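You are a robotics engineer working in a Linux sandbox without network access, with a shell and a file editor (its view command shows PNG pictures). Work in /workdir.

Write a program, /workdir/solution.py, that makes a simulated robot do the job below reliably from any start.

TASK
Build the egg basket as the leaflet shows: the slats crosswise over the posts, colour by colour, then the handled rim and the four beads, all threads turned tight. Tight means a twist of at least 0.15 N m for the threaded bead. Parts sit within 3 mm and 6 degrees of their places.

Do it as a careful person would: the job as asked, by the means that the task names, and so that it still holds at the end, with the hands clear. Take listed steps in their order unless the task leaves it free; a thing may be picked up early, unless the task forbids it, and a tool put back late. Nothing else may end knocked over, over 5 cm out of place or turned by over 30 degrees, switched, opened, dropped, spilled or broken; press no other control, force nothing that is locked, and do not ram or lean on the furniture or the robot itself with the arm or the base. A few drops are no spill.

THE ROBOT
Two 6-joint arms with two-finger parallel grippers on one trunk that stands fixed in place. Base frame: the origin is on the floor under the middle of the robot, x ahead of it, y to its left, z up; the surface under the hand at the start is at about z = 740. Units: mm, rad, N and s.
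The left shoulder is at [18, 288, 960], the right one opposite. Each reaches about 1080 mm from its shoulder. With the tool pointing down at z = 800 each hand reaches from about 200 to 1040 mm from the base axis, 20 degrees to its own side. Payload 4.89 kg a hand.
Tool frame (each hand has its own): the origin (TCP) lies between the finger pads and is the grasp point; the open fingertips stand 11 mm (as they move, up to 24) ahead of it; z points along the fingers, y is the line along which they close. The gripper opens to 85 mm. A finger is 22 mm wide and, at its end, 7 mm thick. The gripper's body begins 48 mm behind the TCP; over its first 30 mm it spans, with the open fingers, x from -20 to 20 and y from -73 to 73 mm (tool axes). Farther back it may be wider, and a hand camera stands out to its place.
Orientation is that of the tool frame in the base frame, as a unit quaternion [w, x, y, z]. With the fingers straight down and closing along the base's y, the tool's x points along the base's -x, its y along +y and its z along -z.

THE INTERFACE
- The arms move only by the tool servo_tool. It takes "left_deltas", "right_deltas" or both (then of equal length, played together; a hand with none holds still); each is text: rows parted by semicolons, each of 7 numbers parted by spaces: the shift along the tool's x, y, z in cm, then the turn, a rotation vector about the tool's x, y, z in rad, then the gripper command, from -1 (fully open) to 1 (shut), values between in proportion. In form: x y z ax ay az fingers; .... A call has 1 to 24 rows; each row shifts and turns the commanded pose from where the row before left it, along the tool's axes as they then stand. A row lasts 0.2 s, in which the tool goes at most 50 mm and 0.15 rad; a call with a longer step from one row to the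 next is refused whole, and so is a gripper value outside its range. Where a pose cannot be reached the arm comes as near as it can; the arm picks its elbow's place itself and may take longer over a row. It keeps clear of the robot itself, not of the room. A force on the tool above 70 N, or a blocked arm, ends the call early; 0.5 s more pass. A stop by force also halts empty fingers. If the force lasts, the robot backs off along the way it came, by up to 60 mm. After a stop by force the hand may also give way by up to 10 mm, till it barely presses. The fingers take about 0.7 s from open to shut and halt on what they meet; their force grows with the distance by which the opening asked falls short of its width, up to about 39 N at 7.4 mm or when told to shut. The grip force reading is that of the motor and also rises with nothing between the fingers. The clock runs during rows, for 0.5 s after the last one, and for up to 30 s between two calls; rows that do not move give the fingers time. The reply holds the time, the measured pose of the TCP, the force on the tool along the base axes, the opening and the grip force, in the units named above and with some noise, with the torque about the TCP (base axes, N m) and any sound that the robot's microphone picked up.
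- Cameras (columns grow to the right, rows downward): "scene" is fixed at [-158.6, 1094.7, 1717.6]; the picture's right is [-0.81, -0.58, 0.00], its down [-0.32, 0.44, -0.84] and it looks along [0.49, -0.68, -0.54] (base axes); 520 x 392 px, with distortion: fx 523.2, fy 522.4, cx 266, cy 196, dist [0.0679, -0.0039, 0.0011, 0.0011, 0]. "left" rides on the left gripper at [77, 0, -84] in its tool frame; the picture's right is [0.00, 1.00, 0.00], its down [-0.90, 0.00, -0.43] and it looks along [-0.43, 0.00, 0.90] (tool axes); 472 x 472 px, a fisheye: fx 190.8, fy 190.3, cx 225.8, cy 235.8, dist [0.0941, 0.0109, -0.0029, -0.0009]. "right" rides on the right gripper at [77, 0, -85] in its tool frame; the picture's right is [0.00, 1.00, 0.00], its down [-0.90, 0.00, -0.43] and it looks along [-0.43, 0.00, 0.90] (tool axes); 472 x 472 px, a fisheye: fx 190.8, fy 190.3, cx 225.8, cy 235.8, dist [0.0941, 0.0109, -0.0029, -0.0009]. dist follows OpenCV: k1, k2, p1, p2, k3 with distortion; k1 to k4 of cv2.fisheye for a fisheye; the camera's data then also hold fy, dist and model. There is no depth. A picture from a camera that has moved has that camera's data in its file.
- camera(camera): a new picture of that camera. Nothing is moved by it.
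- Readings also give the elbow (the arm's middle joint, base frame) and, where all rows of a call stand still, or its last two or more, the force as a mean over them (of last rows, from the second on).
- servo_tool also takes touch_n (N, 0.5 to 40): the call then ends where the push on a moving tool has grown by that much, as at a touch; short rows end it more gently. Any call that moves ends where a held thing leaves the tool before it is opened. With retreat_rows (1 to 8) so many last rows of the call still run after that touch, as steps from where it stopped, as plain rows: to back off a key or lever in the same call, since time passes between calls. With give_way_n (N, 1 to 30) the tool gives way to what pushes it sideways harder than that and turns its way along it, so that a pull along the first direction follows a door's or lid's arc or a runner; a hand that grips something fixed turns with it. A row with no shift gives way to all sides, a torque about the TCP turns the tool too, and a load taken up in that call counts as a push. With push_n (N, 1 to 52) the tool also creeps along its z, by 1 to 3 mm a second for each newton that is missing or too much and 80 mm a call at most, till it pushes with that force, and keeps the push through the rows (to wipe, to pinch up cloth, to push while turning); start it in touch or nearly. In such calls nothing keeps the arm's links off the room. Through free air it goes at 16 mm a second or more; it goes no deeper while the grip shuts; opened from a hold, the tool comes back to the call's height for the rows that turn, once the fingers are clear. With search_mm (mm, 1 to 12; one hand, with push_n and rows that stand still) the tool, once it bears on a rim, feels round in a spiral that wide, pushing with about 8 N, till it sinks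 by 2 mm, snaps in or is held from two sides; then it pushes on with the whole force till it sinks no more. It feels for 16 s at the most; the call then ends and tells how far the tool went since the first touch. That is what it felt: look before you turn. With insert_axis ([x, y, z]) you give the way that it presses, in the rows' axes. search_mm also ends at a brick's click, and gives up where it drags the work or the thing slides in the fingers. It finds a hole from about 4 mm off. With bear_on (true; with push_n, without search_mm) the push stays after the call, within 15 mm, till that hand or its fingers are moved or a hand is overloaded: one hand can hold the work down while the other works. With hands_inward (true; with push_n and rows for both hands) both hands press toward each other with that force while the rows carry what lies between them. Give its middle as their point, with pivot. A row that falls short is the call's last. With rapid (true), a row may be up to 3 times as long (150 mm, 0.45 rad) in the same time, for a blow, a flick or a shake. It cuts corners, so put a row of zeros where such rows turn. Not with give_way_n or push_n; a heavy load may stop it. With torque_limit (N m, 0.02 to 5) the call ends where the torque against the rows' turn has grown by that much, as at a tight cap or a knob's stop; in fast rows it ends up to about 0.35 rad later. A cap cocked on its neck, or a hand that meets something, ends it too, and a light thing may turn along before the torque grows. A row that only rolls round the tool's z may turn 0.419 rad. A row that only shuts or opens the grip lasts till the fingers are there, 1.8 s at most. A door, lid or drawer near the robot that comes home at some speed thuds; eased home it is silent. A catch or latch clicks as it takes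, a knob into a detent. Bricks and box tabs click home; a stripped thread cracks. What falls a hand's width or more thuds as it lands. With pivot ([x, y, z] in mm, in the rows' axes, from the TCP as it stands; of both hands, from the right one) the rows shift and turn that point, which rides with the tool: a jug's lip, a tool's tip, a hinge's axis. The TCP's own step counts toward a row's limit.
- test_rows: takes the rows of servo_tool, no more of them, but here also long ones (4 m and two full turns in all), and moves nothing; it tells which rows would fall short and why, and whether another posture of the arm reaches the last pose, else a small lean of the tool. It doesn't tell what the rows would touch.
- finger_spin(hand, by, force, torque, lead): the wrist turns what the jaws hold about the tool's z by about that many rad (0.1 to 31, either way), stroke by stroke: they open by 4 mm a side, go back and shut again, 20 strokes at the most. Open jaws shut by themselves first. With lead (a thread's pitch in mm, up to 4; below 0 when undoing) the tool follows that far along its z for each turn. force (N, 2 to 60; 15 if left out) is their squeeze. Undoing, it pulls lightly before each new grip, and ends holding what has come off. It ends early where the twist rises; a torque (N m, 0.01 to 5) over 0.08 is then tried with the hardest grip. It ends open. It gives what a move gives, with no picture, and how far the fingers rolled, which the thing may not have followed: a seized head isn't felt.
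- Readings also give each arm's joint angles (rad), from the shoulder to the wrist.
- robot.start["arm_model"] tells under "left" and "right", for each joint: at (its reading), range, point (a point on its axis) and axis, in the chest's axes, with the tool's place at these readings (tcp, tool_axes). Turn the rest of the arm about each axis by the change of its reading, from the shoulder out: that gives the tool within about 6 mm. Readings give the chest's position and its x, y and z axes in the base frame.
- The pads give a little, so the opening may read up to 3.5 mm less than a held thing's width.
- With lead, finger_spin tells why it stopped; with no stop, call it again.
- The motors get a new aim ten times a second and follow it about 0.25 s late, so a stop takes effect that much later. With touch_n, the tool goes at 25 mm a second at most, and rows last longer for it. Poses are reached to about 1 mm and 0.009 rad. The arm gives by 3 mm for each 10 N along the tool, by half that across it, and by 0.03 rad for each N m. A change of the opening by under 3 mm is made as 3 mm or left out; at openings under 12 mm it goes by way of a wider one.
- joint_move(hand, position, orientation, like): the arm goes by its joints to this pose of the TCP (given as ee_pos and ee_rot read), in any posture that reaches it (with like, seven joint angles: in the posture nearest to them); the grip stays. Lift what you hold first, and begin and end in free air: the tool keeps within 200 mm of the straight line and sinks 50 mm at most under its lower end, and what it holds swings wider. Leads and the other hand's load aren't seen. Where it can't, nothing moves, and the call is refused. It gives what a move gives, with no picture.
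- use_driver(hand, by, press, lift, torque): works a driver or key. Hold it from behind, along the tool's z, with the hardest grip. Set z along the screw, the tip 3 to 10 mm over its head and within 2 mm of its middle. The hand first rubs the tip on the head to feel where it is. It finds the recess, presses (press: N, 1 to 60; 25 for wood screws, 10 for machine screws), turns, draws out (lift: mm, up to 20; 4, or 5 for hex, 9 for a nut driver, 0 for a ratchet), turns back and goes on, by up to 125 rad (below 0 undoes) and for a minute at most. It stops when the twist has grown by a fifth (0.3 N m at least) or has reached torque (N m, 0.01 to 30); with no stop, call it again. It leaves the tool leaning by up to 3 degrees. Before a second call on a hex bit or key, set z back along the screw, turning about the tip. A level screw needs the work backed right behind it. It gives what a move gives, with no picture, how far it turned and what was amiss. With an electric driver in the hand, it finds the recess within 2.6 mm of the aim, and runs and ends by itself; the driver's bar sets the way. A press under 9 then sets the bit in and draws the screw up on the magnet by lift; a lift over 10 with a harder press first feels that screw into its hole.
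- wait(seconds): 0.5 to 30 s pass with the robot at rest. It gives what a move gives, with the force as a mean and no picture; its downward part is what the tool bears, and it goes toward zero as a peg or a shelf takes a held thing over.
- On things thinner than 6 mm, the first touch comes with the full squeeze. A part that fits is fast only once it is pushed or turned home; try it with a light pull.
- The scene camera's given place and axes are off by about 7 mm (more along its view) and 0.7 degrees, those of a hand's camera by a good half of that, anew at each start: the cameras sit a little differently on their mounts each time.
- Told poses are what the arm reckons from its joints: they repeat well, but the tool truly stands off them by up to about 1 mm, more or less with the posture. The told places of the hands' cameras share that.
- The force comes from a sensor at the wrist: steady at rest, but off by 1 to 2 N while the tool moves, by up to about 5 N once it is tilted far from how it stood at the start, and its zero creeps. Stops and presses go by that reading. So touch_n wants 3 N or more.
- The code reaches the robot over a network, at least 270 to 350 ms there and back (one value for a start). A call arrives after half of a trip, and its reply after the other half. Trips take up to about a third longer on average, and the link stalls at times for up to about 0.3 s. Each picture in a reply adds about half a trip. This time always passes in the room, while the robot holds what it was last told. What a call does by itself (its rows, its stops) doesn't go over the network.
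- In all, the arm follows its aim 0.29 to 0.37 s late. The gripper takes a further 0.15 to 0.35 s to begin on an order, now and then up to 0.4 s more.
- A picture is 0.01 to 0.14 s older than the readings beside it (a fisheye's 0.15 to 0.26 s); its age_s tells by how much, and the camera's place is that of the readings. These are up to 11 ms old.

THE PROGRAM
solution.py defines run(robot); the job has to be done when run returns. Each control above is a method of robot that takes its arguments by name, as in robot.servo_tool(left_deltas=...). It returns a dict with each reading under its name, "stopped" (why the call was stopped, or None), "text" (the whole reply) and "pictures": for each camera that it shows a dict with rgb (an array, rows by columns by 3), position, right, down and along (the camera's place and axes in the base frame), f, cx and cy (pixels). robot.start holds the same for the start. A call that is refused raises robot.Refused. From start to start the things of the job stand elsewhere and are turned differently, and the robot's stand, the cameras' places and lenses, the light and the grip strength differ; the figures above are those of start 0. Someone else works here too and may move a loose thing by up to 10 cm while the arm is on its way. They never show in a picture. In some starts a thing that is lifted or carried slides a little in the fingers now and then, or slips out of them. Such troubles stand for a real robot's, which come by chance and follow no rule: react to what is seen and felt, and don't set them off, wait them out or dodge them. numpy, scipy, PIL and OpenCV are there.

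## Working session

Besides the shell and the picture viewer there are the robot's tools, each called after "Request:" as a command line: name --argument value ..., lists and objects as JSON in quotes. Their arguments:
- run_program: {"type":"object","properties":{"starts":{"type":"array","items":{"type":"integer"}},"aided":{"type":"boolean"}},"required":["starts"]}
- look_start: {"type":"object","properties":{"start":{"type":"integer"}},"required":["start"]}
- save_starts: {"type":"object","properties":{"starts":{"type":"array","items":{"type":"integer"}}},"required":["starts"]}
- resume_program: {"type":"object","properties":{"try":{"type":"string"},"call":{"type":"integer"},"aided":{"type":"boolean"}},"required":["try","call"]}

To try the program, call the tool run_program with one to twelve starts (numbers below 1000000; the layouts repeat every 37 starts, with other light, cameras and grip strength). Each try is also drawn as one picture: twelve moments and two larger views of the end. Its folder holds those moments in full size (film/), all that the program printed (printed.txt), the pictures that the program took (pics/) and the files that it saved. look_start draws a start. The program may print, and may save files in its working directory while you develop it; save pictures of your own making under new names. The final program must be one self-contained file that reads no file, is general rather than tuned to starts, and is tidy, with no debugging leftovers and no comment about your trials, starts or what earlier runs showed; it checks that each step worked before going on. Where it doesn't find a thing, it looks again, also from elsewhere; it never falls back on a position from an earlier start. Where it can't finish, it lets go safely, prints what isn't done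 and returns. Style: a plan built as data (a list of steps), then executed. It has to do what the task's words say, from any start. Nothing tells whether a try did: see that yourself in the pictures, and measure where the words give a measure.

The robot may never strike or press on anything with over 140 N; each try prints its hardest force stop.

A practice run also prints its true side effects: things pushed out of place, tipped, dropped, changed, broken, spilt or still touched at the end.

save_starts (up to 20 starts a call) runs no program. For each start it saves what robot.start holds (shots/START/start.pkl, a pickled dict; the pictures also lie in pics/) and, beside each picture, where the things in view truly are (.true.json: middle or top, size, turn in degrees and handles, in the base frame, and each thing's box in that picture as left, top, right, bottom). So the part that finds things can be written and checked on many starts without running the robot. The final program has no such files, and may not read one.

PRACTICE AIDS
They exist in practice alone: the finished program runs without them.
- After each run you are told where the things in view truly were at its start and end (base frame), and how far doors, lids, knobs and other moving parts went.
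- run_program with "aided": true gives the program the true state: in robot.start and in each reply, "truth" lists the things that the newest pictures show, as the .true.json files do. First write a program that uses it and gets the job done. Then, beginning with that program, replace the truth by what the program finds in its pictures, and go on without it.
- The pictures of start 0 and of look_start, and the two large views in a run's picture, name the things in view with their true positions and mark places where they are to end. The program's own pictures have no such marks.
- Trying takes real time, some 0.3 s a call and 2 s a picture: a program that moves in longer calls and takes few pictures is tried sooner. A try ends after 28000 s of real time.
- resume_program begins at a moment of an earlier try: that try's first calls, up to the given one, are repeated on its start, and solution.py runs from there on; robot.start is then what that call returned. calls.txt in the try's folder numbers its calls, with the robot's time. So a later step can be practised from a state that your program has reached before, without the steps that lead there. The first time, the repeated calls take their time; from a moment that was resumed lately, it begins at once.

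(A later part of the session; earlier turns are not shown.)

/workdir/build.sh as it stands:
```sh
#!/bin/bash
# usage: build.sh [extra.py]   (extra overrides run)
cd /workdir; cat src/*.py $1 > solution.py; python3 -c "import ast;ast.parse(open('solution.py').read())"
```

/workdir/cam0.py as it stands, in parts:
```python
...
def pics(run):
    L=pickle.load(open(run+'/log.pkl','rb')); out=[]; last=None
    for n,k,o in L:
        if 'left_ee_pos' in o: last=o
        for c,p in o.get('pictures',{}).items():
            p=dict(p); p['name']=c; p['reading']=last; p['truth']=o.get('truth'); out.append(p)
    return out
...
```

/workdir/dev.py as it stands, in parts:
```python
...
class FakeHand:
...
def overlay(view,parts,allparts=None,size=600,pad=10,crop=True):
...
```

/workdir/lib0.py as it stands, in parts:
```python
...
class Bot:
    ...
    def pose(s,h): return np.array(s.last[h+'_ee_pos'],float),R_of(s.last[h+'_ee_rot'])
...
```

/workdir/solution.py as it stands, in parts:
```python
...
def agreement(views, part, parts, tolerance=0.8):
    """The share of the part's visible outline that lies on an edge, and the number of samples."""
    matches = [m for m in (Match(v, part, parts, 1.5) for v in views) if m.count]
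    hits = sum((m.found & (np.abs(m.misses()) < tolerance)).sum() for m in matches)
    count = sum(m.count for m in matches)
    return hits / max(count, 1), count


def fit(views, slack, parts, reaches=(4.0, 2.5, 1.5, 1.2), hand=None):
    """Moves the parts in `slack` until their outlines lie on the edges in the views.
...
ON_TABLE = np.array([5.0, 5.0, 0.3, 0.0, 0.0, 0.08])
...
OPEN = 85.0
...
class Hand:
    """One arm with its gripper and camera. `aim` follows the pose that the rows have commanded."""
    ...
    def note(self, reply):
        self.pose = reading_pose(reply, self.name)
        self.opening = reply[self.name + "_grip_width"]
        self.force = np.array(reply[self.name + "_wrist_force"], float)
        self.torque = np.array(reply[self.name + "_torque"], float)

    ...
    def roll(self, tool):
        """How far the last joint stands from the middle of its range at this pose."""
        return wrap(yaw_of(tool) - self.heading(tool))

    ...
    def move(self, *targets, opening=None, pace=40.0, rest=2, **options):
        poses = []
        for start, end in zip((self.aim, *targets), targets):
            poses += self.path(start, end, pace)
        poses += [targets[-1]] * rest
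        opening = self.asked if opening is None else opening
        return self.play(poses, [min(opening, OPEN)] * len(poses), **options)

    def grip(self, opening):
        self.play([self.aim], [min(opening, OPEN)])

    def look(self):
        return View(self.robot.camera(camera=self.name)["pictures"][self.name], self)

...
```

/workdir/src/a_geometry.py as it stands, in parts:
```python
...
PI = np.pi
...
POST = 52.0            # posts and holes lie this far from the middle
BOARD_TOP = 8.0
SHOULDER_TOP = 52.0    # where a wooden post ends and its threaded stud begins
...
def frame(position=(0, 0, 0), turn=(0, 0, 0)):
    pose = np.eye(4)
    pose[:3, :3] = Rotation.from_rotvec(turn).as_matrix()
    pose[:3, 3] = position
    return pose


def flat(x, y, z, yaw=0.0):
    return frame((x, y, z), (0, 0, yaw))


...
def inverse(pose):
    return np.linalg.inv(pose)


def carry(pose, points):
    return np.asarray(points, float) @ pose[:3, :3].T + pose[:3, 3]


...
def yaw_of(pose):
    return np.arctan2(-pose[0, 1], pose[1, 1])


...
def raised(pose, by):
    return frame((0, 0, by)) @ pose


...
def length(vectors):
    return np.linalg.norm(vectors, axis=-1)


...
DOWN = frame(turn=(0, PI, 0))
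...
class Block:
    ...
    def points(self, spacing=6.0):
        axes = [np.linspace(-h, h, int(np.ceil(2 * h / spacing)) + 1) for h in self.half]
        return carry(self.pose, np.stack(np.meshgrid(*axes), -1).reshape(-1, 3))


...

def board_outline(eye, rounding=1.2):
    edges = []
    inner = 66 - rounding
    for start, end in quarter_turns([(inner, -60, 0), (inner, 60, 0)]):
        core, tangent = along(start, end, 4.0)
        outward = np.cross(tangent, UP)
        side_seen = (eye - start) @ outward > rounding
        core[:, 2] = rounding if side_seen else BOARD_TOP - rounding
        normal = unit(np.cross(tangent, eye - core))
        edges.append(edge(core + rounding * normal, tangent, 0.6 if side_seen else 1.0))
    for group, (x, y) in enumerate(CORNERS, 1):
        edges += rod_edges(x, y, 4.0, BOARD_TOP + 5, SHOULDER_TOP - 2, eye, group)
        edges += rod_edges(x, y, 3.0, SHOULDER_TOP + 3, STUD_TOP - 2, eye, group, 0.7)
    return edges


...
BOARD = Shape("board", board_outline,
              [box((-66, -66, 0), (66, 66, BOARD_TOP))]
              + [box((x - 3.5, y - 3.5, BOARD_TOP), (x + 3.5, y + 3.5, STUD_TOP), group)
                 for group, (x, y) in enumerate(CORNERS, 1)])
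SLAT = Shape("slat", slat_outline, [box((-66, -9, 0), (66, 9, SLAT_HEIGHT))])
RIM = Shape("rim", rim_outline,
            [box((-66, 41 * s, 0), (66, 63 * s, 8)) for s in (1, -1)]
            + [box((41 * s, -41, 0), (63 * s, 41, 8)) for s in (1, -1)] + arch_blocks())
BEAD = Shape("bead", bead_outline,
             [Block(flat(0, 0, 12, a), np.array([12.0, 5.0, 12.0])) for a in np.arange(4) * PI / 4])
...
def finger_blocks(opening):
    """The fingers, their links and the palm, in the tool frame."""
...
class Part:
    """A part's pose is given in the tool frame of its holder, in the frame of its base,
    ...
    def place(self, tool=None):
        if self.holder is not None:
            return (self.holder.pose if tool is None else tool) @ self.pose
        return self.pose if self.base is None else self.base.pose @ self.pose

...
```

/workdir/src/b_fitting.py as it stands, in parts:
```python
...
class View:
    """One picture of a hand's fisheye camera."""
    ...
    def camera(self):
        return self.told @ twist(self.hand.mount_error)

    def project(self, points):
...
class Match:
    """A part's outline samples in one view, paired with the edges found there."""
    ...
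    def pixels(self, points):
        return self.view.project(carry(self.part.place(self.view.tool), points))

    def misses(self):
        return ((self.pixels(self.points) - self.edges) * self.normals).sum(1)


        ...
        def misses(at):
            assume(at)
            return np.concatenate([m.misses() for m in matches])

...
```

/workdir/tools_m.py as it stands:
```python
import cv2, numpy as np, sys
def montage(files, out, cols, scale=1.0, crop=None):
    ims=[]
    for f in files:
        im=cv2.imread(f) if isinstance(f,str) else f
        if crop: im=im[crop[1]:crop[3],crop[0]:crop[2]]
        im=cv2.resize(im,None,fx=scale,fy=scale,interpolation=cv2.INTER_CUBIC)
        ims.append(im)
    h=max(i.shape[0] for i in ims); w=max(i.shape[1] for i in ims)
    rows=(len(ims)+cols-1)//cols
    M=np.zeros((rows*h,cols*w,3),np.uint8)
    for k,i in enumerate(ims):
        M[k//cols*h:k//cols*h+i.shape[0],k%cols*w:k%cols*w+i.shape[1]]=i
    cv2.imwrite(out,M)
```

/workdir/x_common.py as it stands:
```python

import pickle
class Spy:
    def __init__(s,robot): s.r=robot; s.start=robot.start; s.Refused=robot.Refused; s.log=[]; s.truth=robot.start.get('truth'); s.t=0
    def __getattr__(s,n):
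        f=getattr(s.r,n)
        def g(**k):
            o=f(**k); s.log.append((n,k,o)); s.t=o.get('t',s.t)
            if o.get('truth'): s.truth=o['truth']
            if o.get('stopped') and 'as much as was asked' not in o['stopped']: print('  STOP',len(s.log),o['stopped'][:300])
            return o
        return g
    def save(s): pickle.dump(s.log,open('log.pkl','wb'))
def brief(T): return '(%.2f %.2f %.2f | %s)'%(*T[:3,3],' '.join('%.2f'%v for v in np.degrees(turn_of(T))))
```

Request:
run_program --starts '[0]' --aided true

```text
start 0: the program ran to its end; ended at 291 s after 159 calls; force stops 0; side effects: none; picture: runs/005_start0/film.png
truly, at the start (base frame, mm): basket floor board middle [625.0, -1.0, 771.0], turned 25.0 degrees; basket slat middle [624.0, 125.0, 746.0], turned -175.0 degrees; basket slat middle [603.0, -286.0, 746.0], turned 74.0 degrees; basket slat middle [597.0, -130.0, 746.0], turned -9.0 degrees; basket slat middle [694.0, 292.0, 746.0], turned -24.0 degrees; basket slat middle [670.0, 189.0, 746.0], turned -15.0 degrees; basket slat middle [713.0, -194.0, 746.0], turned 6.0 degrees; handled basket rim middle [864.0, 213.0, 789.0], turned -89.0 degrees; threaded bead middle [807.0, -12.0, 752.0], turned 145.0 degrees; threaded bead middle [882.0, -43.0, 752.0], turned -159.0 degrees; threaded bead middle [871.0, -180.0, 752.0], turned -101.0 degrees; threaded bead middle [765.0, -97.0, 752.0], turned 109.0 degrees
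truly, at the end (base frame, mm): basket floor board middle [626.0, -2.0, 771.0], turned 25.0 degrees; basket slat middle [649.0, -50.0, 755.0], turned -155.0 degrees; basket slat middle [605.0, 45.0, 755.0], turned 25.0 degrees; basket slat middle [674.0, 20.0, 767.0], turned 115.0 degrees; basket slat middle [579.0, -24.0, 767.0], turned -65.0 degrees; basket slat middle [648.0, -50.0, 779.0], turned 25.0 degrees; basket slat middle [604.0, 45.0, 779.0], turned 25.0 degrees; handled basket rim middle [631.0, -1.0, 852.0], turned 24.0 degrees; threaded bead middle [807.0, -12.0, 752.0], turned 145.0 degrees; threaded bead middle [882.0, -43.0, 752.0], turned -159.0 degrees; threaded bead middle [871.0, -180.0, 752.0], turned -101.0 degrees; threaded bead middle [765.0, -97.0, 752.0], turned 109.0 degrees; pincushion middle [713.0, 640.0, 758.0], turned 90.0 degrees
.0 held (0.11 0.20 25.98 | 0.02 -179.81 -0.03) [ 0.94 52.  ] board (626.14 -2.38 741.22 | 0.00 0.00 24.84) [ 0.68 47.  ] off (-0.56 -0.33 62.20 | 0.34 0.23 0.11)
  hover 37.0 held (0.09 0.20 25.98 | 0.10 -179.79 -0.07) [ 0.83 52.  ] board (626.77 -2.30 741.06 | 0.00 0.00 24.89) [ 0.85 47.  ] off (-0.43 0.10 37.46 | 0.32 0.25 0.01)
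  aligned (-0.39 0.19 37.56 | 0.32 0.25 0.01)
  down (-0.30 0.15 0.56 | 0.32 0.25 0.01) [-0.3  0.9  0.6] [-0.15 -0.03  0.02] True
  after (626.53 -2.67 740.85 | 0.00 0.00 24.81) [ 0.92 64.  ] [ 0.74 84.  ] 235.2 125
pick white rim (863.20 212.69 739.75 | 0.00 0.00 -88.37) (np.float64(0.8553191489361702), 235)
  grip 15.9 [-0.5  0.2 -0.3]
  expect (-0.91 -0.12 108.55 | 0.01 179.84 0.00)
  hover 49.0 held (0.30 -0.43 107.97 | 0.35 179.90 0.07) [  0.84 211.  ] board (626.50 -1.61 740.77 | 0.00 0.00 24.79) [ 0.97 33.  ] off (-1.39 -1.00 49.26 | 0.06 -0.13 0.39)
  hover 25.0 held (0.30 -0.43 108.05 | 0.39 179.82 0.07) [  0.86 211.  ] board (629.88 -0.63 740.77 | 0.00 0.00 28.59) [ 0.48 25.  ] off (-2.79 0.98 24.28 | 0.06 -0.21 -3.39)
  aligned (0.28 0.10 24.38 | 0.07 -0.21 -0.11)
  down (0.24 -0.07 18.48 | -0.01 -0.07 -0.11) [-0.9 -0.6  1.1] [ 0.06 -0.12 -0.01] True
   seen (-0.57 0.06 18.57 | -0.09 -0.05 2.56) (630.57 -0.58 740.79 | 0.00 0.00 25.89)
  aligned (0.40 -0.62 20.37 | -0.10 -0.05 0.09)
  down (0.36 -0.71 18.57 | -0.10 -0.05 0.09) [-1.3 -0.2  0.3] [ 0.   -0.19  0.01] True
   seen (0.51 -0.19 18.50 | -0.07 -0.07 1.21) (630.60 -1.11 740.81 | 0.00 0.00 24.78)
  aligned (0.63 0.09 19.70 | -0.07 -0.07 0.27)
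  down (0.64 -0.13 18.30 | -0.07 -0.07 0.27) [-0.7  0.2  0.5] [-0.02 -0.11  0.01] True
   seen (0.80 -0.40 18.31 | -0.06 -0.04 -0.35) (630.30 -0.92 740.84 | 0.00 0.00 25.39)
  aligned (0.84 -0.31 20.31 | -0.06 -0.04 0.13)
  down (0.85 -0.54 18.31 | -0.06 -0.04 0.13) [-0.9 -0.1  1. ] [ 0.03 -0.1   0.01] True
   seen (0.92 -0.06 18.27 | -0.05 -0.05 1.00) (630.45 -1.34 740.87 | 0.00 0.00 24.55)
  aligned (0.07 -0.21 19.67 | -0.05 -0.04 -0.06)
  down (0.07 -0.21 18.37 | -0.05 -0.04 -0.06) [-1.3  0.4  0.6] [-0.05 -0.2   0.  ] True
   seen (-0.32 -0.27 18.40 | -0.03 -0.02 0.08) (630.73 -1.14 740.89 | 0.00 0.00 24.40)
  aligned (-0.59 -0.15 19.70 | -0.03 -0.02 0.08)
  down (-0.29 -0.23 18.40 | -0.05 -0.14 0.08) [-0.7 -0.4  0.2] [ 0.03 -0.1   0.  ] True
   seen (-0.25 -0.26 18.36 | -0.06 -0.11 0.01) (630.65 -1.12 740.91 | 0.00 0.00 24.48)
  after (631.01 -1.61 740.92 | 0.00 0.00 24.36) [  0.5 222. ] [ 0.67 46.  ] 285.5 158
calls 159
```

```bash
cd /workdir; head -58 runs/005_start0/printed.txt | cut -c1-200 | sed 's/np.float64//' | grep -v "expect\|aligned"; cat > t2.py <<'E'
from dev import *
import cam0
P=cam0.pics('runs/005_start0'); print(len(P))
r=lambda i: cv2.rotate(P[i]['rgb'][...,::-1],cv2.ROTATE_180)
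montage([r(i) for i in (11,12,31,32,35,36)],'tmp/a.png',3,1.3)
E
python3 t2.py
```

```text
left [ 1.2974e+00  2.4635e+00 -8.6090e-01  1.2000e-03  6.9000e-03  2.2000e-03] [(0.78), np.float64(0.94), np.float64(1.0), np.float64(0.94)] (624.83 -1.54 740.00 | 0.00 0.00 24.86)
right [ 9.3480e-01 -2.1088e+00 -7.7235e+00  6.0000e-04  2.0000e-03 -3.5000e-03] [(0.77), np.float64(0.95), np.float64(0.91), np.float64(0.88), np.float64(0.99)] (625.30 -1.37 740.09 | 0.00 0
pick green slat (623.37 124.46 739.99 | 0.00 0.00 4.99) ((0.9651162790697675), 86)
  grip 18.1 [-0.8  0.4  0.1]
  hover 85.0 held (0.51 -0.52 25.56 | -0.26 -179.38 0.40) [ 0.92 52.  ] board (624.03 -1.26 740.28 | 0.00 0.00 24.76) [  0.82 125.  ] off (1.80 -1.71 85.56 | 0.20 0.39 0.47)
  hover 61.0 held (0.73 -0.47 25.35 | -0.26 -179.36 0.62) [ 0.85 52.  ] board (623.96 -1.14 740.46 | 0.00 0.00 24.71) [  0.75 117.  ] off (0.25 -0.26 60.49 | 0.14 -0.01 0.16)
  down (0.50 -1.05 2.19 | 0.16 0.10 0.16) [-1.1  0.   0.9] [ 0.   -0.13  0.  ] True
   seen (0.22 -0.22 0.41 | 0.26 -0.66 -0.07) (624.54 -1.65 741.29 | 0.00 0.00 24.92)
  down (0.66 -1.19 -0.09 | 0.25 -0.19 -0.07) [-0.9 -0.1 -0.5] [ 0.   -0.17 -0.02] True
  after (625.09 -2.59 741.46 | 0.00 0.00 24.93) [ 0.88 60.  ] [  0.77 196.  ] 79.4 42
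pick green slat (603.20 -286.73 739.78 | 0.00 0.00 74.23) ((0.9651162790697675), 86)
  grip 18.1 [-0.6  0.5 -0.2]
  hover 85.0 held (-0.22 0.17 25.32 | 0.06 -179.63 -0.19) [ 0.96 52.  ] board (625.88 -2.28 741.07 | 0.00 0.00 24.70) [ 0.6 89. ] off (-1.59 -0.52 85.81 | -0.07 0.59 0.92)
  hover 61.0 held (-0.17 0.15 25.22 | 0.05 -179.55 -0.31) [ 0.94 52.  ] board (626.73 -1.65 741.12 | 0.00 0.00 24.35) [ 0.81 83.  ] off (-1.83 -0.59 60.26 | -0.03 0.18 0.69)
  down (0.44 -0.31 0.66 | -0.00 0.29 0.22) [ 0.2 -0.4  0.9] [0.04 0.05 0.01] True
  after (626.59 -1.87 741.11 | 0.00 0.00 24.24) [ 0.78 60.  ] [  0.72 163.  ] 113.3 59
pick yellow slat (597.99 -130.38 739.68 | 0.00 0.00 -8.74) ((0.9418604651162791), 86)
  grip 18.1 [-0.1  0.1  0.3]
  hover 73.0 held (0.35 0.06 26.13 | 0.03 179.71 -0.24) [ 0.94 52.  ] board (626.71 -1.73 740.95 | 0.00 0.00 24.89) [ 0.92 99.  ] off (-0.67 -0.70 72.32 | 0.06 0.06 -0.53)
  hover 49.0 held (0.21 0.06 26.40 | 0.03 179.48 -0.11) [ 0.92 52.  ] board (626.25 -1.53 740.66 | 0.00 0.00 24.64) [ 0.88 99.  ] off (0.41 -0.55 48.65 | -0.02 -0.16 0.13)
  down (0.18 -0.11 0.05 | -0.02 -0.16 0.13) [ 0.5 -0.2  0.7] [0.05 0.06 0.02] True
  after (626.18 -2.01 740.41 | 0.00 0.00 24.58) [ 0.94 64.  ] [  0.8 152. ] 142.5 75
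pick yellow slat (693.79 291.32 739.91 | 0.00 0.00 -23.88) ((0.9534883720930233), 86)
  grip 18.1 [-1.3 -0.8 -0.4]
  hover 73.0 held (0.76 -0.50 26.70 | 0.34 179.88 -0.35) [ 0.98 52.  ] board (625.83 -2.32 740.63 | 0.00 0.00 24.69) [ 0.87 62.  ] off (-1.18 0.09 73.57 | 0.28 -0.22 -0.40)
  hover 49.0 held (0.85 -0.39 26.45 | -0.36 -179.91 0.74) [ 0.94 52.  ] board (625.32 -2.11 740.97 | 0.00 0.00 24.73) [ 0.87 62.  ] off (0.31 0.85 48.37 | 0.47 0.09 0.09)
  down (0.56 -0.02 0.67 | -0.07 -0.12 0.09) [-1.1 -0.1  0.1] [-0.02 -0.18  0.  ] True
  after (625.28 -2.79 741.49 | 0.00 0.00 25.21) [ 0.97 63.  ] [  0.81 114.  ] 175.7 92
pick pink slat (669.59 188.79 739.76 | 0.00 0.00 -14.70) ((0.9534883720930233), 86)
  grip 18.1 [-1.3  0.3 -0.1]
  hover 61.0 held (-0.83 -0.49 25.85 | 0.37 179.57 0.16) [ 1. 52.] board (625.42 -3.31 741.39 | 0.00 0.00 25.16) [ 0.76 63.  ] off (1.52 0.47 61.16 | -0.06 -0.79 0.48)
  hover 37.0 held (-0.84 -0.51 25.80 | 0.41 179.69 0.18) [ 0.96 52.  ] board (625.42 -3.23 741.33 | 0.00 0.00 24.95) [ 0.87 61.  ] off (0.71 0.05 36.57 | -0.07 -0.09 0.27)
  down (0.80 0.36 -0.03 | -0.09 -0.20 0.27) [-0.3  0.2 -0.2] [-0.04 -0.1  -0.01] True
  after (625.82 -2.99 741.22 | 0.00 0.00 25.10) [ 0.94 64.  ] [  0.65 100.  ] 202.7 108
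pick pink slat (713.47 -194.17 739.83 | 0.00 0.00 6.01) ((1.0), 86)
  grip 18.1 [0.3 0.7 0.2]
  hover 61.0 held (0.11 0.20 25.98 | 0.02 -179.81 -0.03) [ 0.94 52.  ] board (626.14 -2.38 741.22 | 0.00 0.00 24.84) [ 0.68 47.  ] off (-0.56 -0.33 62.20 | 0.34 0.23 0.11)
  hover 37.0 held (0.09 0.20 25.98 | 0.10 -179.79 -0.07) [ 0.83 52.  ] board (626.77 -2.30 741.06 | 0.00 0.00 24.89) [ 0.85 47.  ] off (-0.43 0.10 37.46 | 0.32 0.25 0.01)
  down (-0.30 0.15 0.56 | 0.32 0.25 0.01) [-0.3  0.9  0.6] [-0.15 -0.03  0.02] True
  after (626.53 -2.67 740.85 | 0.00 0.00 24.81) [ 0.92 64.  ] [ 0.74 84.  ] 235.2 125
pick white rim (863.20 212.69 739.75 | 0.00 0.00 -88.37) ((0.8553191489361702), 235)
  grip 15.9 [-0.5  0.2 -0.3]
  hover 49.0 held (0.30 -0.43 107.97 | 0.35 179.90 0.07) [  0.84 211.  ] board (626.50 -1.61 740.77 | 0.00 0.00 24.79) [ 0.97 33.  ] off (-1.39 -1.00 49.26 | 0.06 -0.13 0.39)
  hover 25.0 held (0.30 -0.43 108.05 | 0.39 179.82 0.07) [  0.86 211.  ] board (629.88 -0.63 740.77 | 0.00 0.00 28.59) [ 0.48 25.  ] off (-2.79 0.98 24.28 | 0.06 -0.21 -3.39)
45
```

View /workdir/tmp/a.png

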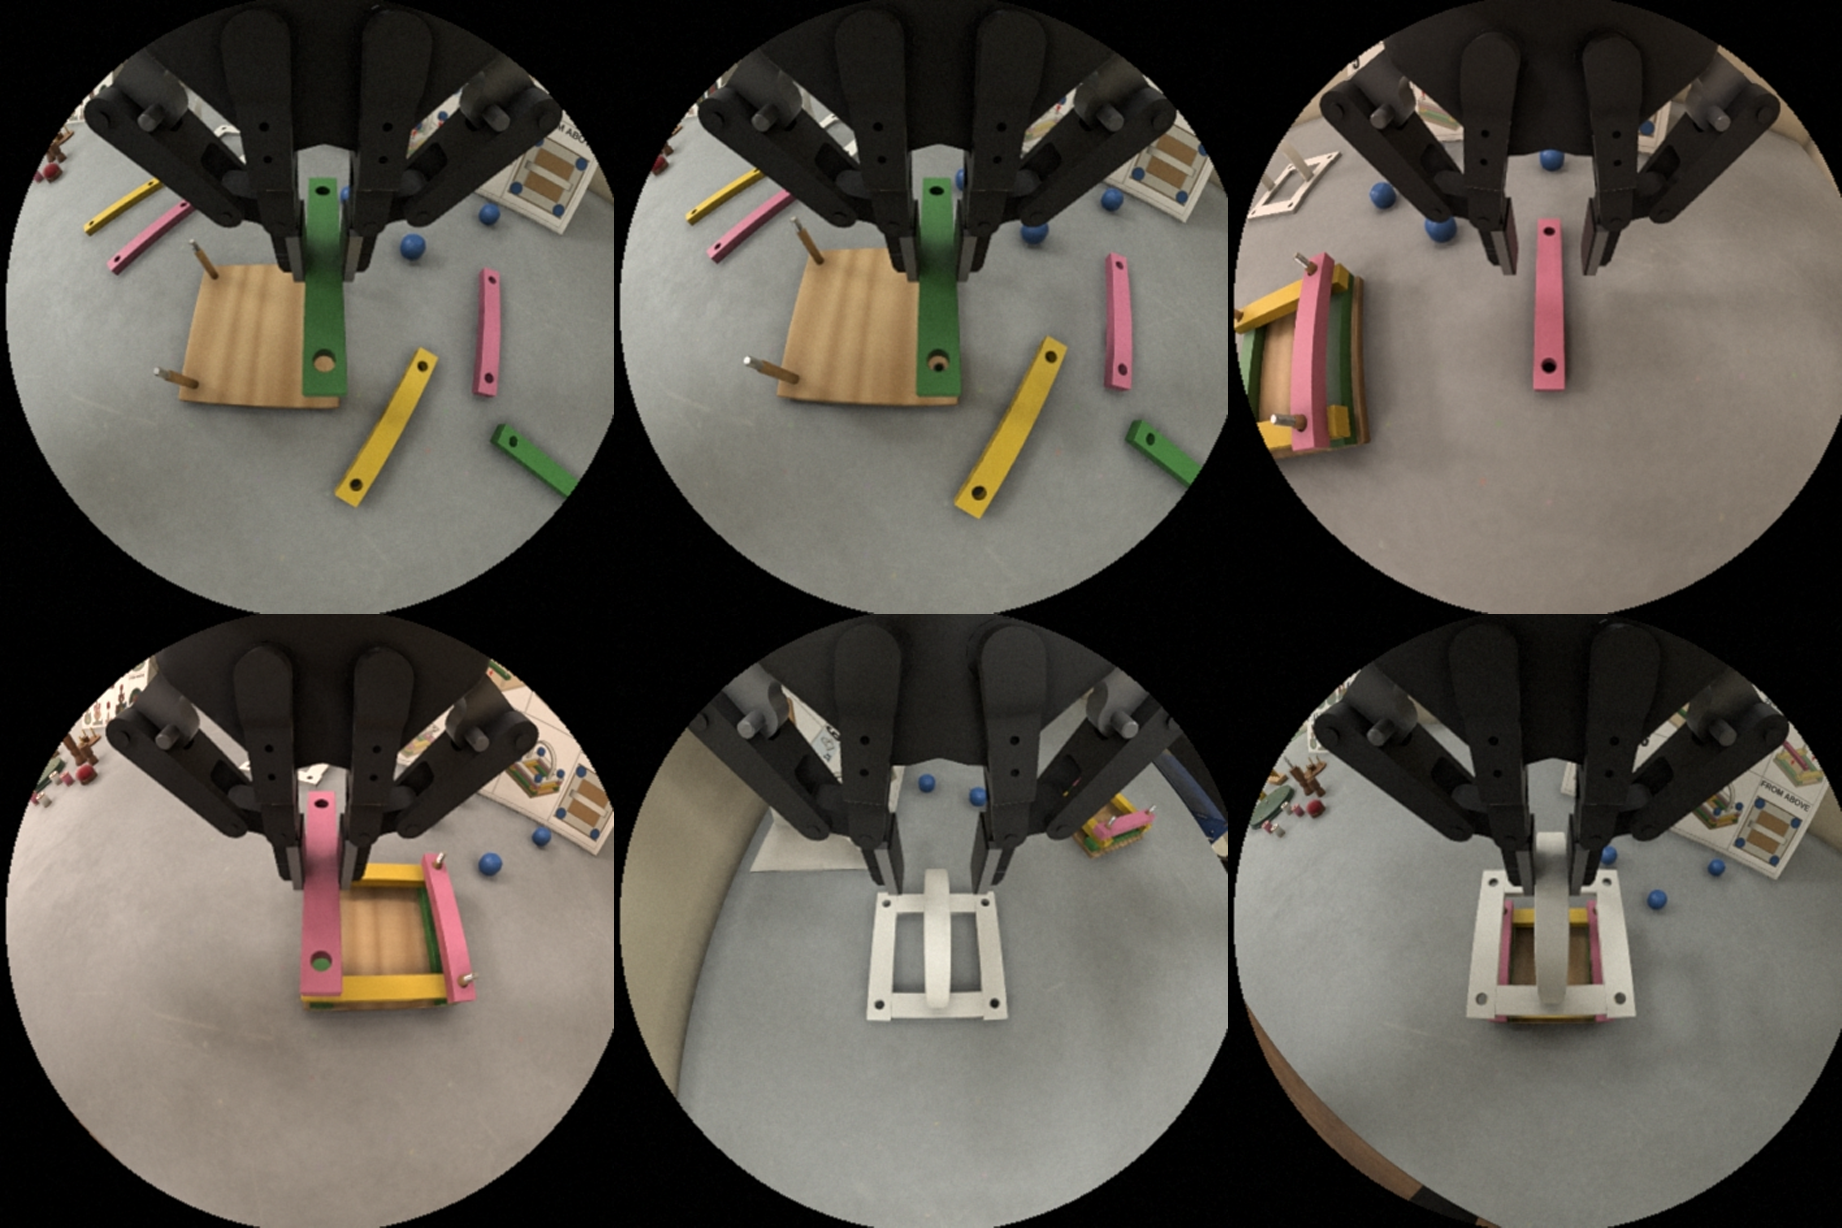

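```bash
cd /workdir
sed -i 's/^BOARD_TOP = 8.0/BOARD_TOP = 9.0/; s/rounding=1.2/rounding=2.0/' src/a_geometry.py
cat > x_res.py <<'E'
def resumed(robot,start_no,errs):
    st=pickle.load(open(f'/workdir/shots/{start_no}/start.pkl','rb')); now=robot.start
    robot.start=st; L,R=Hand(robot,'left'),Hand(robot,'right'); robot.start=now
    o=robot.wait(seconds=.5)
    for h,e in zip((L,R),errs):
        h.note(o); h.aim=h.pose; h.asked=h.opening; h.mount_error=np.array(e)
    return L,R
def run(robot):
    robot=Spy(robot)
    try: trial(robot)
    finally: robot.save()
ERR0=[[1.2974,2.4635,-.86,.0012,.0069,.0022],[.9348,-2.1088,-7.7235,.0006,.002,-.0035]]
HALF=flat(0,0,0,PI); T=740.
mk=lambda s,c,x,y,a: Part(s,c,flat(x,y,T,np.radians(a)))
def park(h): h.move(raised(h.aim,max(0,930-h.aim[2,3])),flat(520,430*h.side,980)@DOWN,opening=OPEN)
def pick(h,p,z,w,parts):
    g=flat(0,0,z)@DOWN
    if p.shape is not BEAD: p.pose=p.pose if abs(h.roll(p.pose@g))<PI/2 else p.pose@HALF
    h.move(flat(*(p.pose@g)[:2,3],930,yaw_of(p.pose))@DOWN,raised(p.pose@g,40),opening=w)
    v=h.look(); fit([v],{p:ON_TABLE*[1,1,1,1,1,p.shape is not BEAD]},parts); print('pick',p,brief(p.pose),agreement([v],p,parts))
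    h.move(p.pose@g,touch_n=5); h.grip(0); print('  grip',h.opening,h.force)
    p.pose=inverse(h.pose)@p.pose; p.holder=h; print('  expect',brief(p.pose))
    h.move(raised(h.aim,15),pace=15,rest=0); h.move(raised(h.aim,930-h.aim[2,3]))
def basket(x,y,a):
    board=mk(BOARD,'wood',x,y,a); parts=[board]
    for k in range(6):
        parts.append(Part(SLAT,'',flat(0,0,9+12*(k//2),PI/2*(k//2%2))@flat(0,POST*(1 if k%2 else -1),0),base=board))
    return board,parts
E
cat x_common.py x_res.py > x2.py; cat >> x2.py <<'E'
def trial(robot):
    L,R=resumed(robot,0,ERR0)
    board,parts=basket(626,-2,25)
    rim=mk(RIM,'white',864,213,-89); beads=[mk(BEAD,'blue',x,y,0) for x,y in((807,-12),(765,-97),(882,-43),(871,-180))]
    parts+=[rim,*beads]
    h=L;p=rim;seat=flat(0,0,45)
    pick(h,p,108,36,parts)
    t=raised(board.pose@seat,45)@inverse(p.pose)
    if abs(h.roll(t))>PI/2: seat=seat@HALF; t=raised(board.pose@seat,45)@inverse(p.pose)
    h.move(raised(h.aim,t[2,3]-h.aim[2,3]),t@frame((-150,0,0)),rest=3); v=h.look()
    fit([v],{p:np.array([3,1,2,.02,.05,.02]),board:ON_TABLE},parts); print('rim',brief(p.pose),brief(board.pose),agreement([v],board,parts))
    t=board.pose@seat@inverse(p.pose)
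    h.move(raised(t,45),raised(t,25),rest=3); print('  aligned',brief(inverse(board.pose@seat)@p.place()))
    h.move(raised(t,-2),touch_n=5,pace=4); print('  down',brief(inverse(board.pose@seat)@p.place()),h.force)
    h.grip(36); p.holder=None; p.base=board; p.pose=seat; h.move(raised(h.aim,50)); park(L)
    print('calls',len(robot.log))
    L.move(flat(600,300,900,-PI/2)@frame(turn=(0,-.9,0))@DOWN)
    h=R;p=beads[0]; pick(h,p,31,44,parts)
    seat=flat(-52,-52,53)
    yaw=yaw_of(board.pose)+np.radians(70+35)
    t=flat(*(board.pose@seat)[:3,3],yaw)@flat(0,0,31)@DOWN
    print('roll',h.roll(t))
    h.move(raised(t,105),raised(t,25),rest=3); v=h.look()
    fit([v],{p:np.array([3,1,2,0,0,0]),board:ON_TABLE},parts); print('bead',brief(p.pose),agreement([v],p,parts),brief(board.pose),agreement([v],board,parts))
    t[:3,3]+=(board.pose@seat)[:3,3]-(t@p.pose)[:3,3]
    h.move(raised(t,14),rest=3); print('  aligned',brief(inverse(board.pose@seat)@p.place()))
    h.move(raised(t,-2),touch_n=4,pace=2); print('  down',brief(inverse(board.pose@seat)@p.place()),h.force)
    print('calls',len(robot.log))
    L.look()
    for k in range(3):
        o=robot.finger_spin(hand='right',by=1.2,lead=2.0,torque=.2); h.note(o); h.aim=h.pose; h.asked=h.opening
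        print([l for l in o['text'].split('\n') if not l.startswith(('left','chest'))],{k:v for k,v in o.items() if not k.startswith(('left','right','chest','text','truth'))})
        print(brief(inverse(t)@h.pose),[(x['centre'],x['yaw']) for x in o['truth'] if 'bead' in x['name'] and x['centre'][2]>770])
        L.look()
        h.move(raised(t,h.pose[2,3]-t[2,3]))
E
./build.sh x2.py
```

```text
(no output)
```

Request:
resume_program --try "005_start0" --call 126 --aided true

```text
start 0: the program ran to its end; ended at 327 s after 35 calls; force stops 0; side effects: none; picture: runs/006_start0/film.png
truly, at the start (base frame, mm): basket floor board middle [625.0, -1.0, 771.0], turned 25.0 degrees; basket slat middle [624.0, 125.0, 746.0], turned -175.0 degrees; basket slat middle [603.0, -286.0, 746.0], turned 74.0 degrees; basket slat middle [597.0, -130.0, 746.0], turned -9.0 degrees; basket slat middle [694.0, 292.0, 746.0], turned -24.0 degrees; basket slat middle [670.0, 189.0, 746.0], turned -15.0 degrees; basket slat middle [713.0, -194.0, 746.0], turned 6.0 degrees; handled basket rim middle [864.0, 213.0, 789.0], turned -89.0 degrees; threaded bead middle [807.0, -12.0, 752.0], turned 145.0 degrees; threaded bead middle [882.0, -43.0, 752.0], turned -159.0 degrees; threaded bead middle [871.0, -180.0, 752.0], turned -101.0 degrees; threaded bead middle [765.0, -97.0, 752.0], turned 109.0 degrees
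truly, at the end (base frame, mm): basket floor board middle [632.0, -2.0, 771.0], turned 28.0 degrees; basket slat middle [657.0, -48.0, 755.0], turned -152.0 degrees; basket slat middle [608.0, 44.0, 755.0], turned 29.0 degrees; basket slat middle [677.0, 23.0, 767.0], turned 119.0 degrees; basket slat middle [586.0, -27.0, 767.0], turned -62.0 degrees; basket slat middle [656.0, -48.0, 779.0], turned 29.0 degrees; basket slat middle [607.0, 43.0, 779.0], turned 29.0 degrees; handled basket rim middle [632.0, -3.0, 834.0], turned 29.0 degrees; threaded bead middle [555.0, -75.0, 754.0], turned 41.0 degrees; threaded bead middle [882.0, -43.0, 752.0], turned -159.0 degrees; threaded bead middle [871.0, -180.0, 752.0], turned -101.0 degrees; threaded bead middle [765.0, -97.0, 752.0], turned 109.0 degrees; pincushion middle [713.0, 640.0, 758.0], turned 90.0 degrees; basket leaflet middle [1017.0, -98.0, 873.0], turned -91.0 degrees

rim (1.98 -0.53 107.88 | -0.15 -179.84 -0.18) (626.02 -3.67 740.17 | 0.00 0.00 25.42) (np.float64(0.6774193548387096), 62)
  aligned (-0.28 -0.31 24.75 | -0.03 0.03 -0.15)
  down (-0.12 -0.22 0.05 | -0.05 -0.09 -0.26) [-1.  -0.4 -0.5]
calls 14
pick blue bead (808.41 -12.95 740.14 | 0.00 0.00 0.00) (np.float64(0.9285714285714286), 28)
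  grip 25.1 [0.3 0.3 0.9]
  expect (0.15 -0.09 30.76 | -0.00 -179.89 0.18)
roll 1.9161841346705728
bead (3.20 0.26 27.60 | -0.00 -179.89 0.18) (np.float64(0.9444444444444444), 18) (626.13 -3.65 739.97 | 0.00 0.00 24.98) (np.float64(0.8461538461538461), 39)
  aligned (0.28 -0.05 14.23 | 0.00 0.31 104.97)
  down (0.49 -0.13 13.13 | 0.00 0.32 105.48) [0.5 0.4 0.9]
calls 25
['t: 306.8', 'right_ee_pos: [599.8, -70.0, 833.8]', 'right_ee_rot: [0.001, -0.513, 0.858, 0.0]', 'right_wrist_force: [-0.8, -0.1, 0.0]', 'right_mean force: [-0.58, -0.27, -0.07]', 'right_torque: [0.01, -0.11, 0.01]', 'right_grip_width: 38.1', 'right_gripper_force: 0.0', 'right_joint angles: [0.365, 0.553, 0.0, 1.695, 2.25, 1.569, -0.714]', 'right_elbow: [266.2, -333.8, 1321.9]', 'fingers rolled: 1.204', 'strokes: 2'] {'stopped': None, 't': 306.8, 'fingers rolled': 1.204, 'strokes': 2, 'pictures': {}}
(0.36 -0.64 -13.23 | 0.11 -0.05 68.67) [([593.0, -69.0, 810.0], -145.0)]
['t: 318.3', 'right_ee_pos: [598.7, -70.3, 833.5]', 'right_ee_rot: [-0.002, -0.511, 0.859, 0.001]', 'right_wrist_force: [0.1, 0.0, 0.0]', 'right_mean force: [0.08, -0.01, 0.15]', 'right_torque: [-0.01, 0.03, 0.0]', 'right_grip_width: 41.3', 'right_gripper_force: 0.0', 'right_joint angles: [0.365, 0.553, 0.0, 1.695, 2.246, 1.569, -0.709]', 'right_elbow: [266.0, -334.0, 1322.1]', 'fingers rolled: 1.204', 'strokes: 2'] {'stopped': None, 't': 318.3, 'fingers rolled': 1.204, 'strokes': 2, 'pictures': {}}
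(-0.12 0.39 -12.93 | -0.27 -0.01 68.93) []
  STOP 33 the jaws are shut, and hold nothing
['t: 325.0', 'right_ee_pos: [598.8, -70.3, 833.4]', 'right_ee_rot: [0.0, 0.907, -0.42, 0.001]', 'right_wrist_force: [0.2, 0.2, 0.0]', 'right_mean force: [0.3, 0.23, -0.14]', 'right_torque: [-0.01, 0.04, -0.01]', 'right_grip_width: 0.0', 'right_gripper_force: 20.3', 'right_joint angles: [0.365, 0.552, 0.0, 1.7, 2.253, 1.571, -1.908]', 'right_elbow: [266.0, -334.0, 1322.1]', 'fingers rolled: 0.0', 'strokes: 0', 'stopped: the jaws are shut, and hold nothing'] {'stopped': 'the jaws are shut, and hold nothing', 't': 325.0, 'fingers rolled': 0.0, 'strokes': 0, 'pictures': {}}
(-0.06 0.32 -12.83 | 0.05 0.10 0.12) []
```

```bash
cd /workdir; cat > t2.py <<'E'
from dev import *
import cam0
P=cam0.pics('runs/006_start0'); print(len(P))
r=lambda i: cv2.rotate(P[i]['rgb'][...,::-1],cv2.ROTATE_180)
z=lambda im,x,y,w: cv2.resize(im[y:y+w,x:x+w],(520,520),interpolation=cv2.INTER_CUBIC)
montage([z(r(1),0,0,472),z(r(3),150,130,200),z(r(4),130,100,240)],'tmp/a.png',3)
E
python3 t2.py
```

```text
8
```

View /workdir/tmp/a.png

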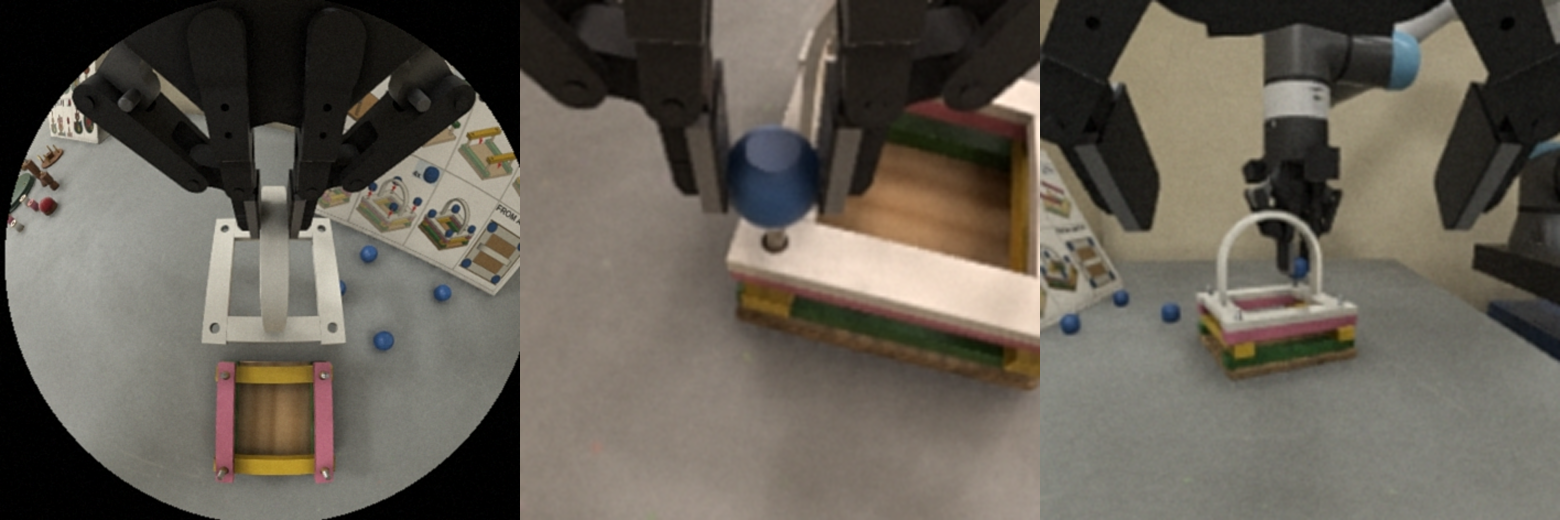

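```bash
cd /workdir; cat > t3.py <<'E'
from dev import *
import cam0
np.set_printoptions(linewidth=200,precision=2,suppress=True)
st=pickle.load(open('shots/0/start.pkl','rb')); H=FakeHand('right',st); H.mount_error=np.array([.9348,-2.1088,-7.7235,.0006,.002,-.0035])
P=cam0.pics('runs/006_start0')
def show(v,b):
    m=Match(v,b,[b],2.5); px=m.pixels(m.points); c=v.project(carry(b.place(v.tool),(0,0,12)))
    s=np.sign(((px-c)*m.normals).sum(1)); d=length(v.camera[:3,3]-b.place(v.tool)[:3,3])/195
    print(' z',m.points[:,2].round(0)); print(' out mm',-(m.misses()*s*d).round(2))
H.opening=44; v=View(P[2],H); b=Part(BEAD,'',flat(808.41,-12.95,740)); show(v,b)
H.opening=25; v=View(P[3],H); b=Part(BEAD,'',frame((.15,-.09,30.76),(0,PI,0)),holder=H); show(v,b)
fit([v],{b:np.array([3,1,.1,0,0,0])},[b]); print(brief(b.pose)); show(v,b)
L=FakeHand('left',st); L.mount_error=np.array([1.89,1.97,-.71,-.0006,.0032,.0051])
P=cam0.pics('runs/004_start0')
for i,x,y in((16,763.75,-97.9),(18,763.75,-97.9),(17,763.75,-97.9),(17,880.6,-44.3)):
    v=View(P[i],L); b=Part(BEAD,'',flat(x,y,740)); fit([v],{b:np.array([3,3,.01,0,0,0])},[b]); print(brief(b.pose),(v.camera[:3,3]-b.pose[:3,3])); show(v,b)
E
python3 t3.py
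```

```text
 z [13. 11. 10.  8.  7.  6.  5.  5.  5.  6.  7.  8. 10. 11. 13. 15. 17. 18. 19. 20. 21. 21. 21. 20. 19. 18. 17. 15.]
 out mm [ 0.1   0.01 -0.69 -0.37  0.52  0.45  0.66  0.83  1.07  0.71  0.37  0.48 -0.14 -0.19 -0.16  0.12  0.16  0.2   0.37  0.34  0.19 -0.01 -0.04  0.13  0.14  0.26  0.1   0.12]
 z [ 7.  5.  4.  4.  3.  4.  4.  5.  7. 19. 21. 22. 23. 23. 23. 22. 21. 19.]
 out mm [ 1.05  1.01  1.26  1.18  0.66  1.16  0.9   0.7   0.61 -0.02 -0.21 -0.16 -0.34 -1.3  -1.07 -0.02  0.47  0.57]
(1.40 0.14 30.75 | 0.00 180.00 0.00)
 z [ 7.  6.  4.  4.  3.  4.  4.  6.  7. 19. 21. 22. 23. 23. 23. 22. 21. 19.]
 out mm [ 0.19 -0.01  0.16  0.04 -0.44 -0.08 -0.01  0.1   0.07  0.57  0.81  0.83  0.67 -0.3  -0.04  0.86  1.    0.87]
(763.76 -98.01 740.00 | 0.00 0.00 0.00) [ 41.25   9.99 145.99]
 z [14. 12. 11. 10.  9.  9.  8.  8.  8.  9.  9. 10. 11. 12. 14. 15. 16. 17. 18. 18. 18. 19. 18. 18. 18. 17. 16. 15.]
 out mm [-0.06 -0.37 -0.53 -0.41 -0.18  0.14 -0.23 -0.09  0.12  0.05 -0.22 -0.23 -0.1  -0.16 -0.12  0.07 -0.12 -0.15 -0.07 -0.28 -0.15  0.04  0.01 -0.01 -0.04 -0.04 -0.06 -0.18]
(763.37 -97.66 740.00 | 0.00 0.00 0.00) [ 42.03 -28.18 130.89]
 z [14. 12. 11.  9.  8.  8.  7.  7.  7.  8.  8.  9. 11. 12. 14. 15. 16. 18. 19. 19. 20. 20. 20. 19. 19. 18. 16. 15.]
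 out mm [ 0.21 -0.17 -0.13  0.23  0.04  0.01  1.4   1.39 -0.02  0.27  0.03  0.11  0.02 -0.19  0.18  0.08  0.02  0.18  0.06 -0.09 -0.09  0.13 -0.03  0.02  0.05  0.06  0.12  0.29]
(763.29 -98.25 740.00 | 0.00 0.00 0.00) [ 40.73  32.03 131.89]
 z [14. 12. 11.  9.  8.  7.  7.  7.  7.  7.  8.  9. 11. 12. 14. 15. 16. 18. 19. 19. 20. 20. 20. 19. 19. 18. 16. 15.]
 out mm [-0.31 -0.39 -0.15 -0.04  0.27  0.03  0.3   0.54  0.06  0.2   0.11  0.02 -0.44 -0.16  0.16 -0.13  0.04  0.04  0.07  0.01 -0.01  0.06 -0.02  0.12  0.09  0.11 -0.    0.14]
(880.99 -43.92 740.00 | 0.00 0.00 0.00) [-76.98 -22.3  131.89]
 z [13. 11.  9.  7.  6.  5.  4.  4.  4.  5.  6.  7.  9. 11. 13. 15. 17. 19. 20. 21. 22. 22. 22. 21. 20. 19. 17. 15.]
 out mm [ 0.07 -0.13 -0.08 -0.01 -0.01 -0.22  0.12  0.03  0.04  0.05  0.02 -0.2  -0.43 -0.34  0.01  0.35  0.35  0.54  0.33 -0.35 -0.27 -0.45 -0.72 -0.24  0.18  0.36  0.39 -0.04]
```

```bash
cd /workdir; cat > t3.py <<'E'
from dev import *
import cam0
st=pickle.load(open('shots/0/start.pkl','rb')); H=FakeHand('right',st); H.mount_error=np.array([.9348,-2.1088,-7.7235,.0006,.002,-.0035])
P=cam0.pics('runs/006_start0'); ims=[]
def both(v,b):
    ims.append(overlay(v,[b],size=400,pad=5))
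    l=v.light; ch=(l[...,2]-l[...,0]*1.0); g=np.clip(128+ch*1500,0,255).astype(np.uint8)
    keep=v.lens; v.lens=dict(keep,rgb=np.dstack([g]*3)); ims.append(overlay(v,[b],size=400,pad=5)); v.lens=keep
H.opening=44; v=View(P[2],H); b=Part(BEAD,'',flat(808.41,-12.95,740)); both(v,b)
H.opening=25; v=View(P[3],H); b=Part(BEAD,'',frame((.15,-.09,30.76),(0,PI,0)),holder=H); both(v,b)
L=FakeHand('left',st); L.mount_error=np.array([1.89,1.97,-.71,-.0006,.0032,.0051])
v=View(cam0.pics('runs/003_start0')[0],L); b=Part(BEAD,'',flat(806.9,-13.1,740)); v.fingers=finger_blocks(0); fit([v],{b:np.array([3,3,.01,0,0,0])},[b]); both(v,b); print(brief(b.pose))
v=View(cam0.pics('runs/004_start0')[19],L); b=Part(BEAD,'',flat(806.9,-14,740)); fit([v],{b:np.array([3,3,.01,0,0,0])},[b]); both(v,b); print(brief(b.pose))
montage(ims,'tmp/a.png',4)
E
python3 t3.py
```

```text
(806.98 -13.26 740.00 | 0.00 0.00 0.00)
(806.93 -14.75 740.00 | 0.00 0.00 0.00)
```

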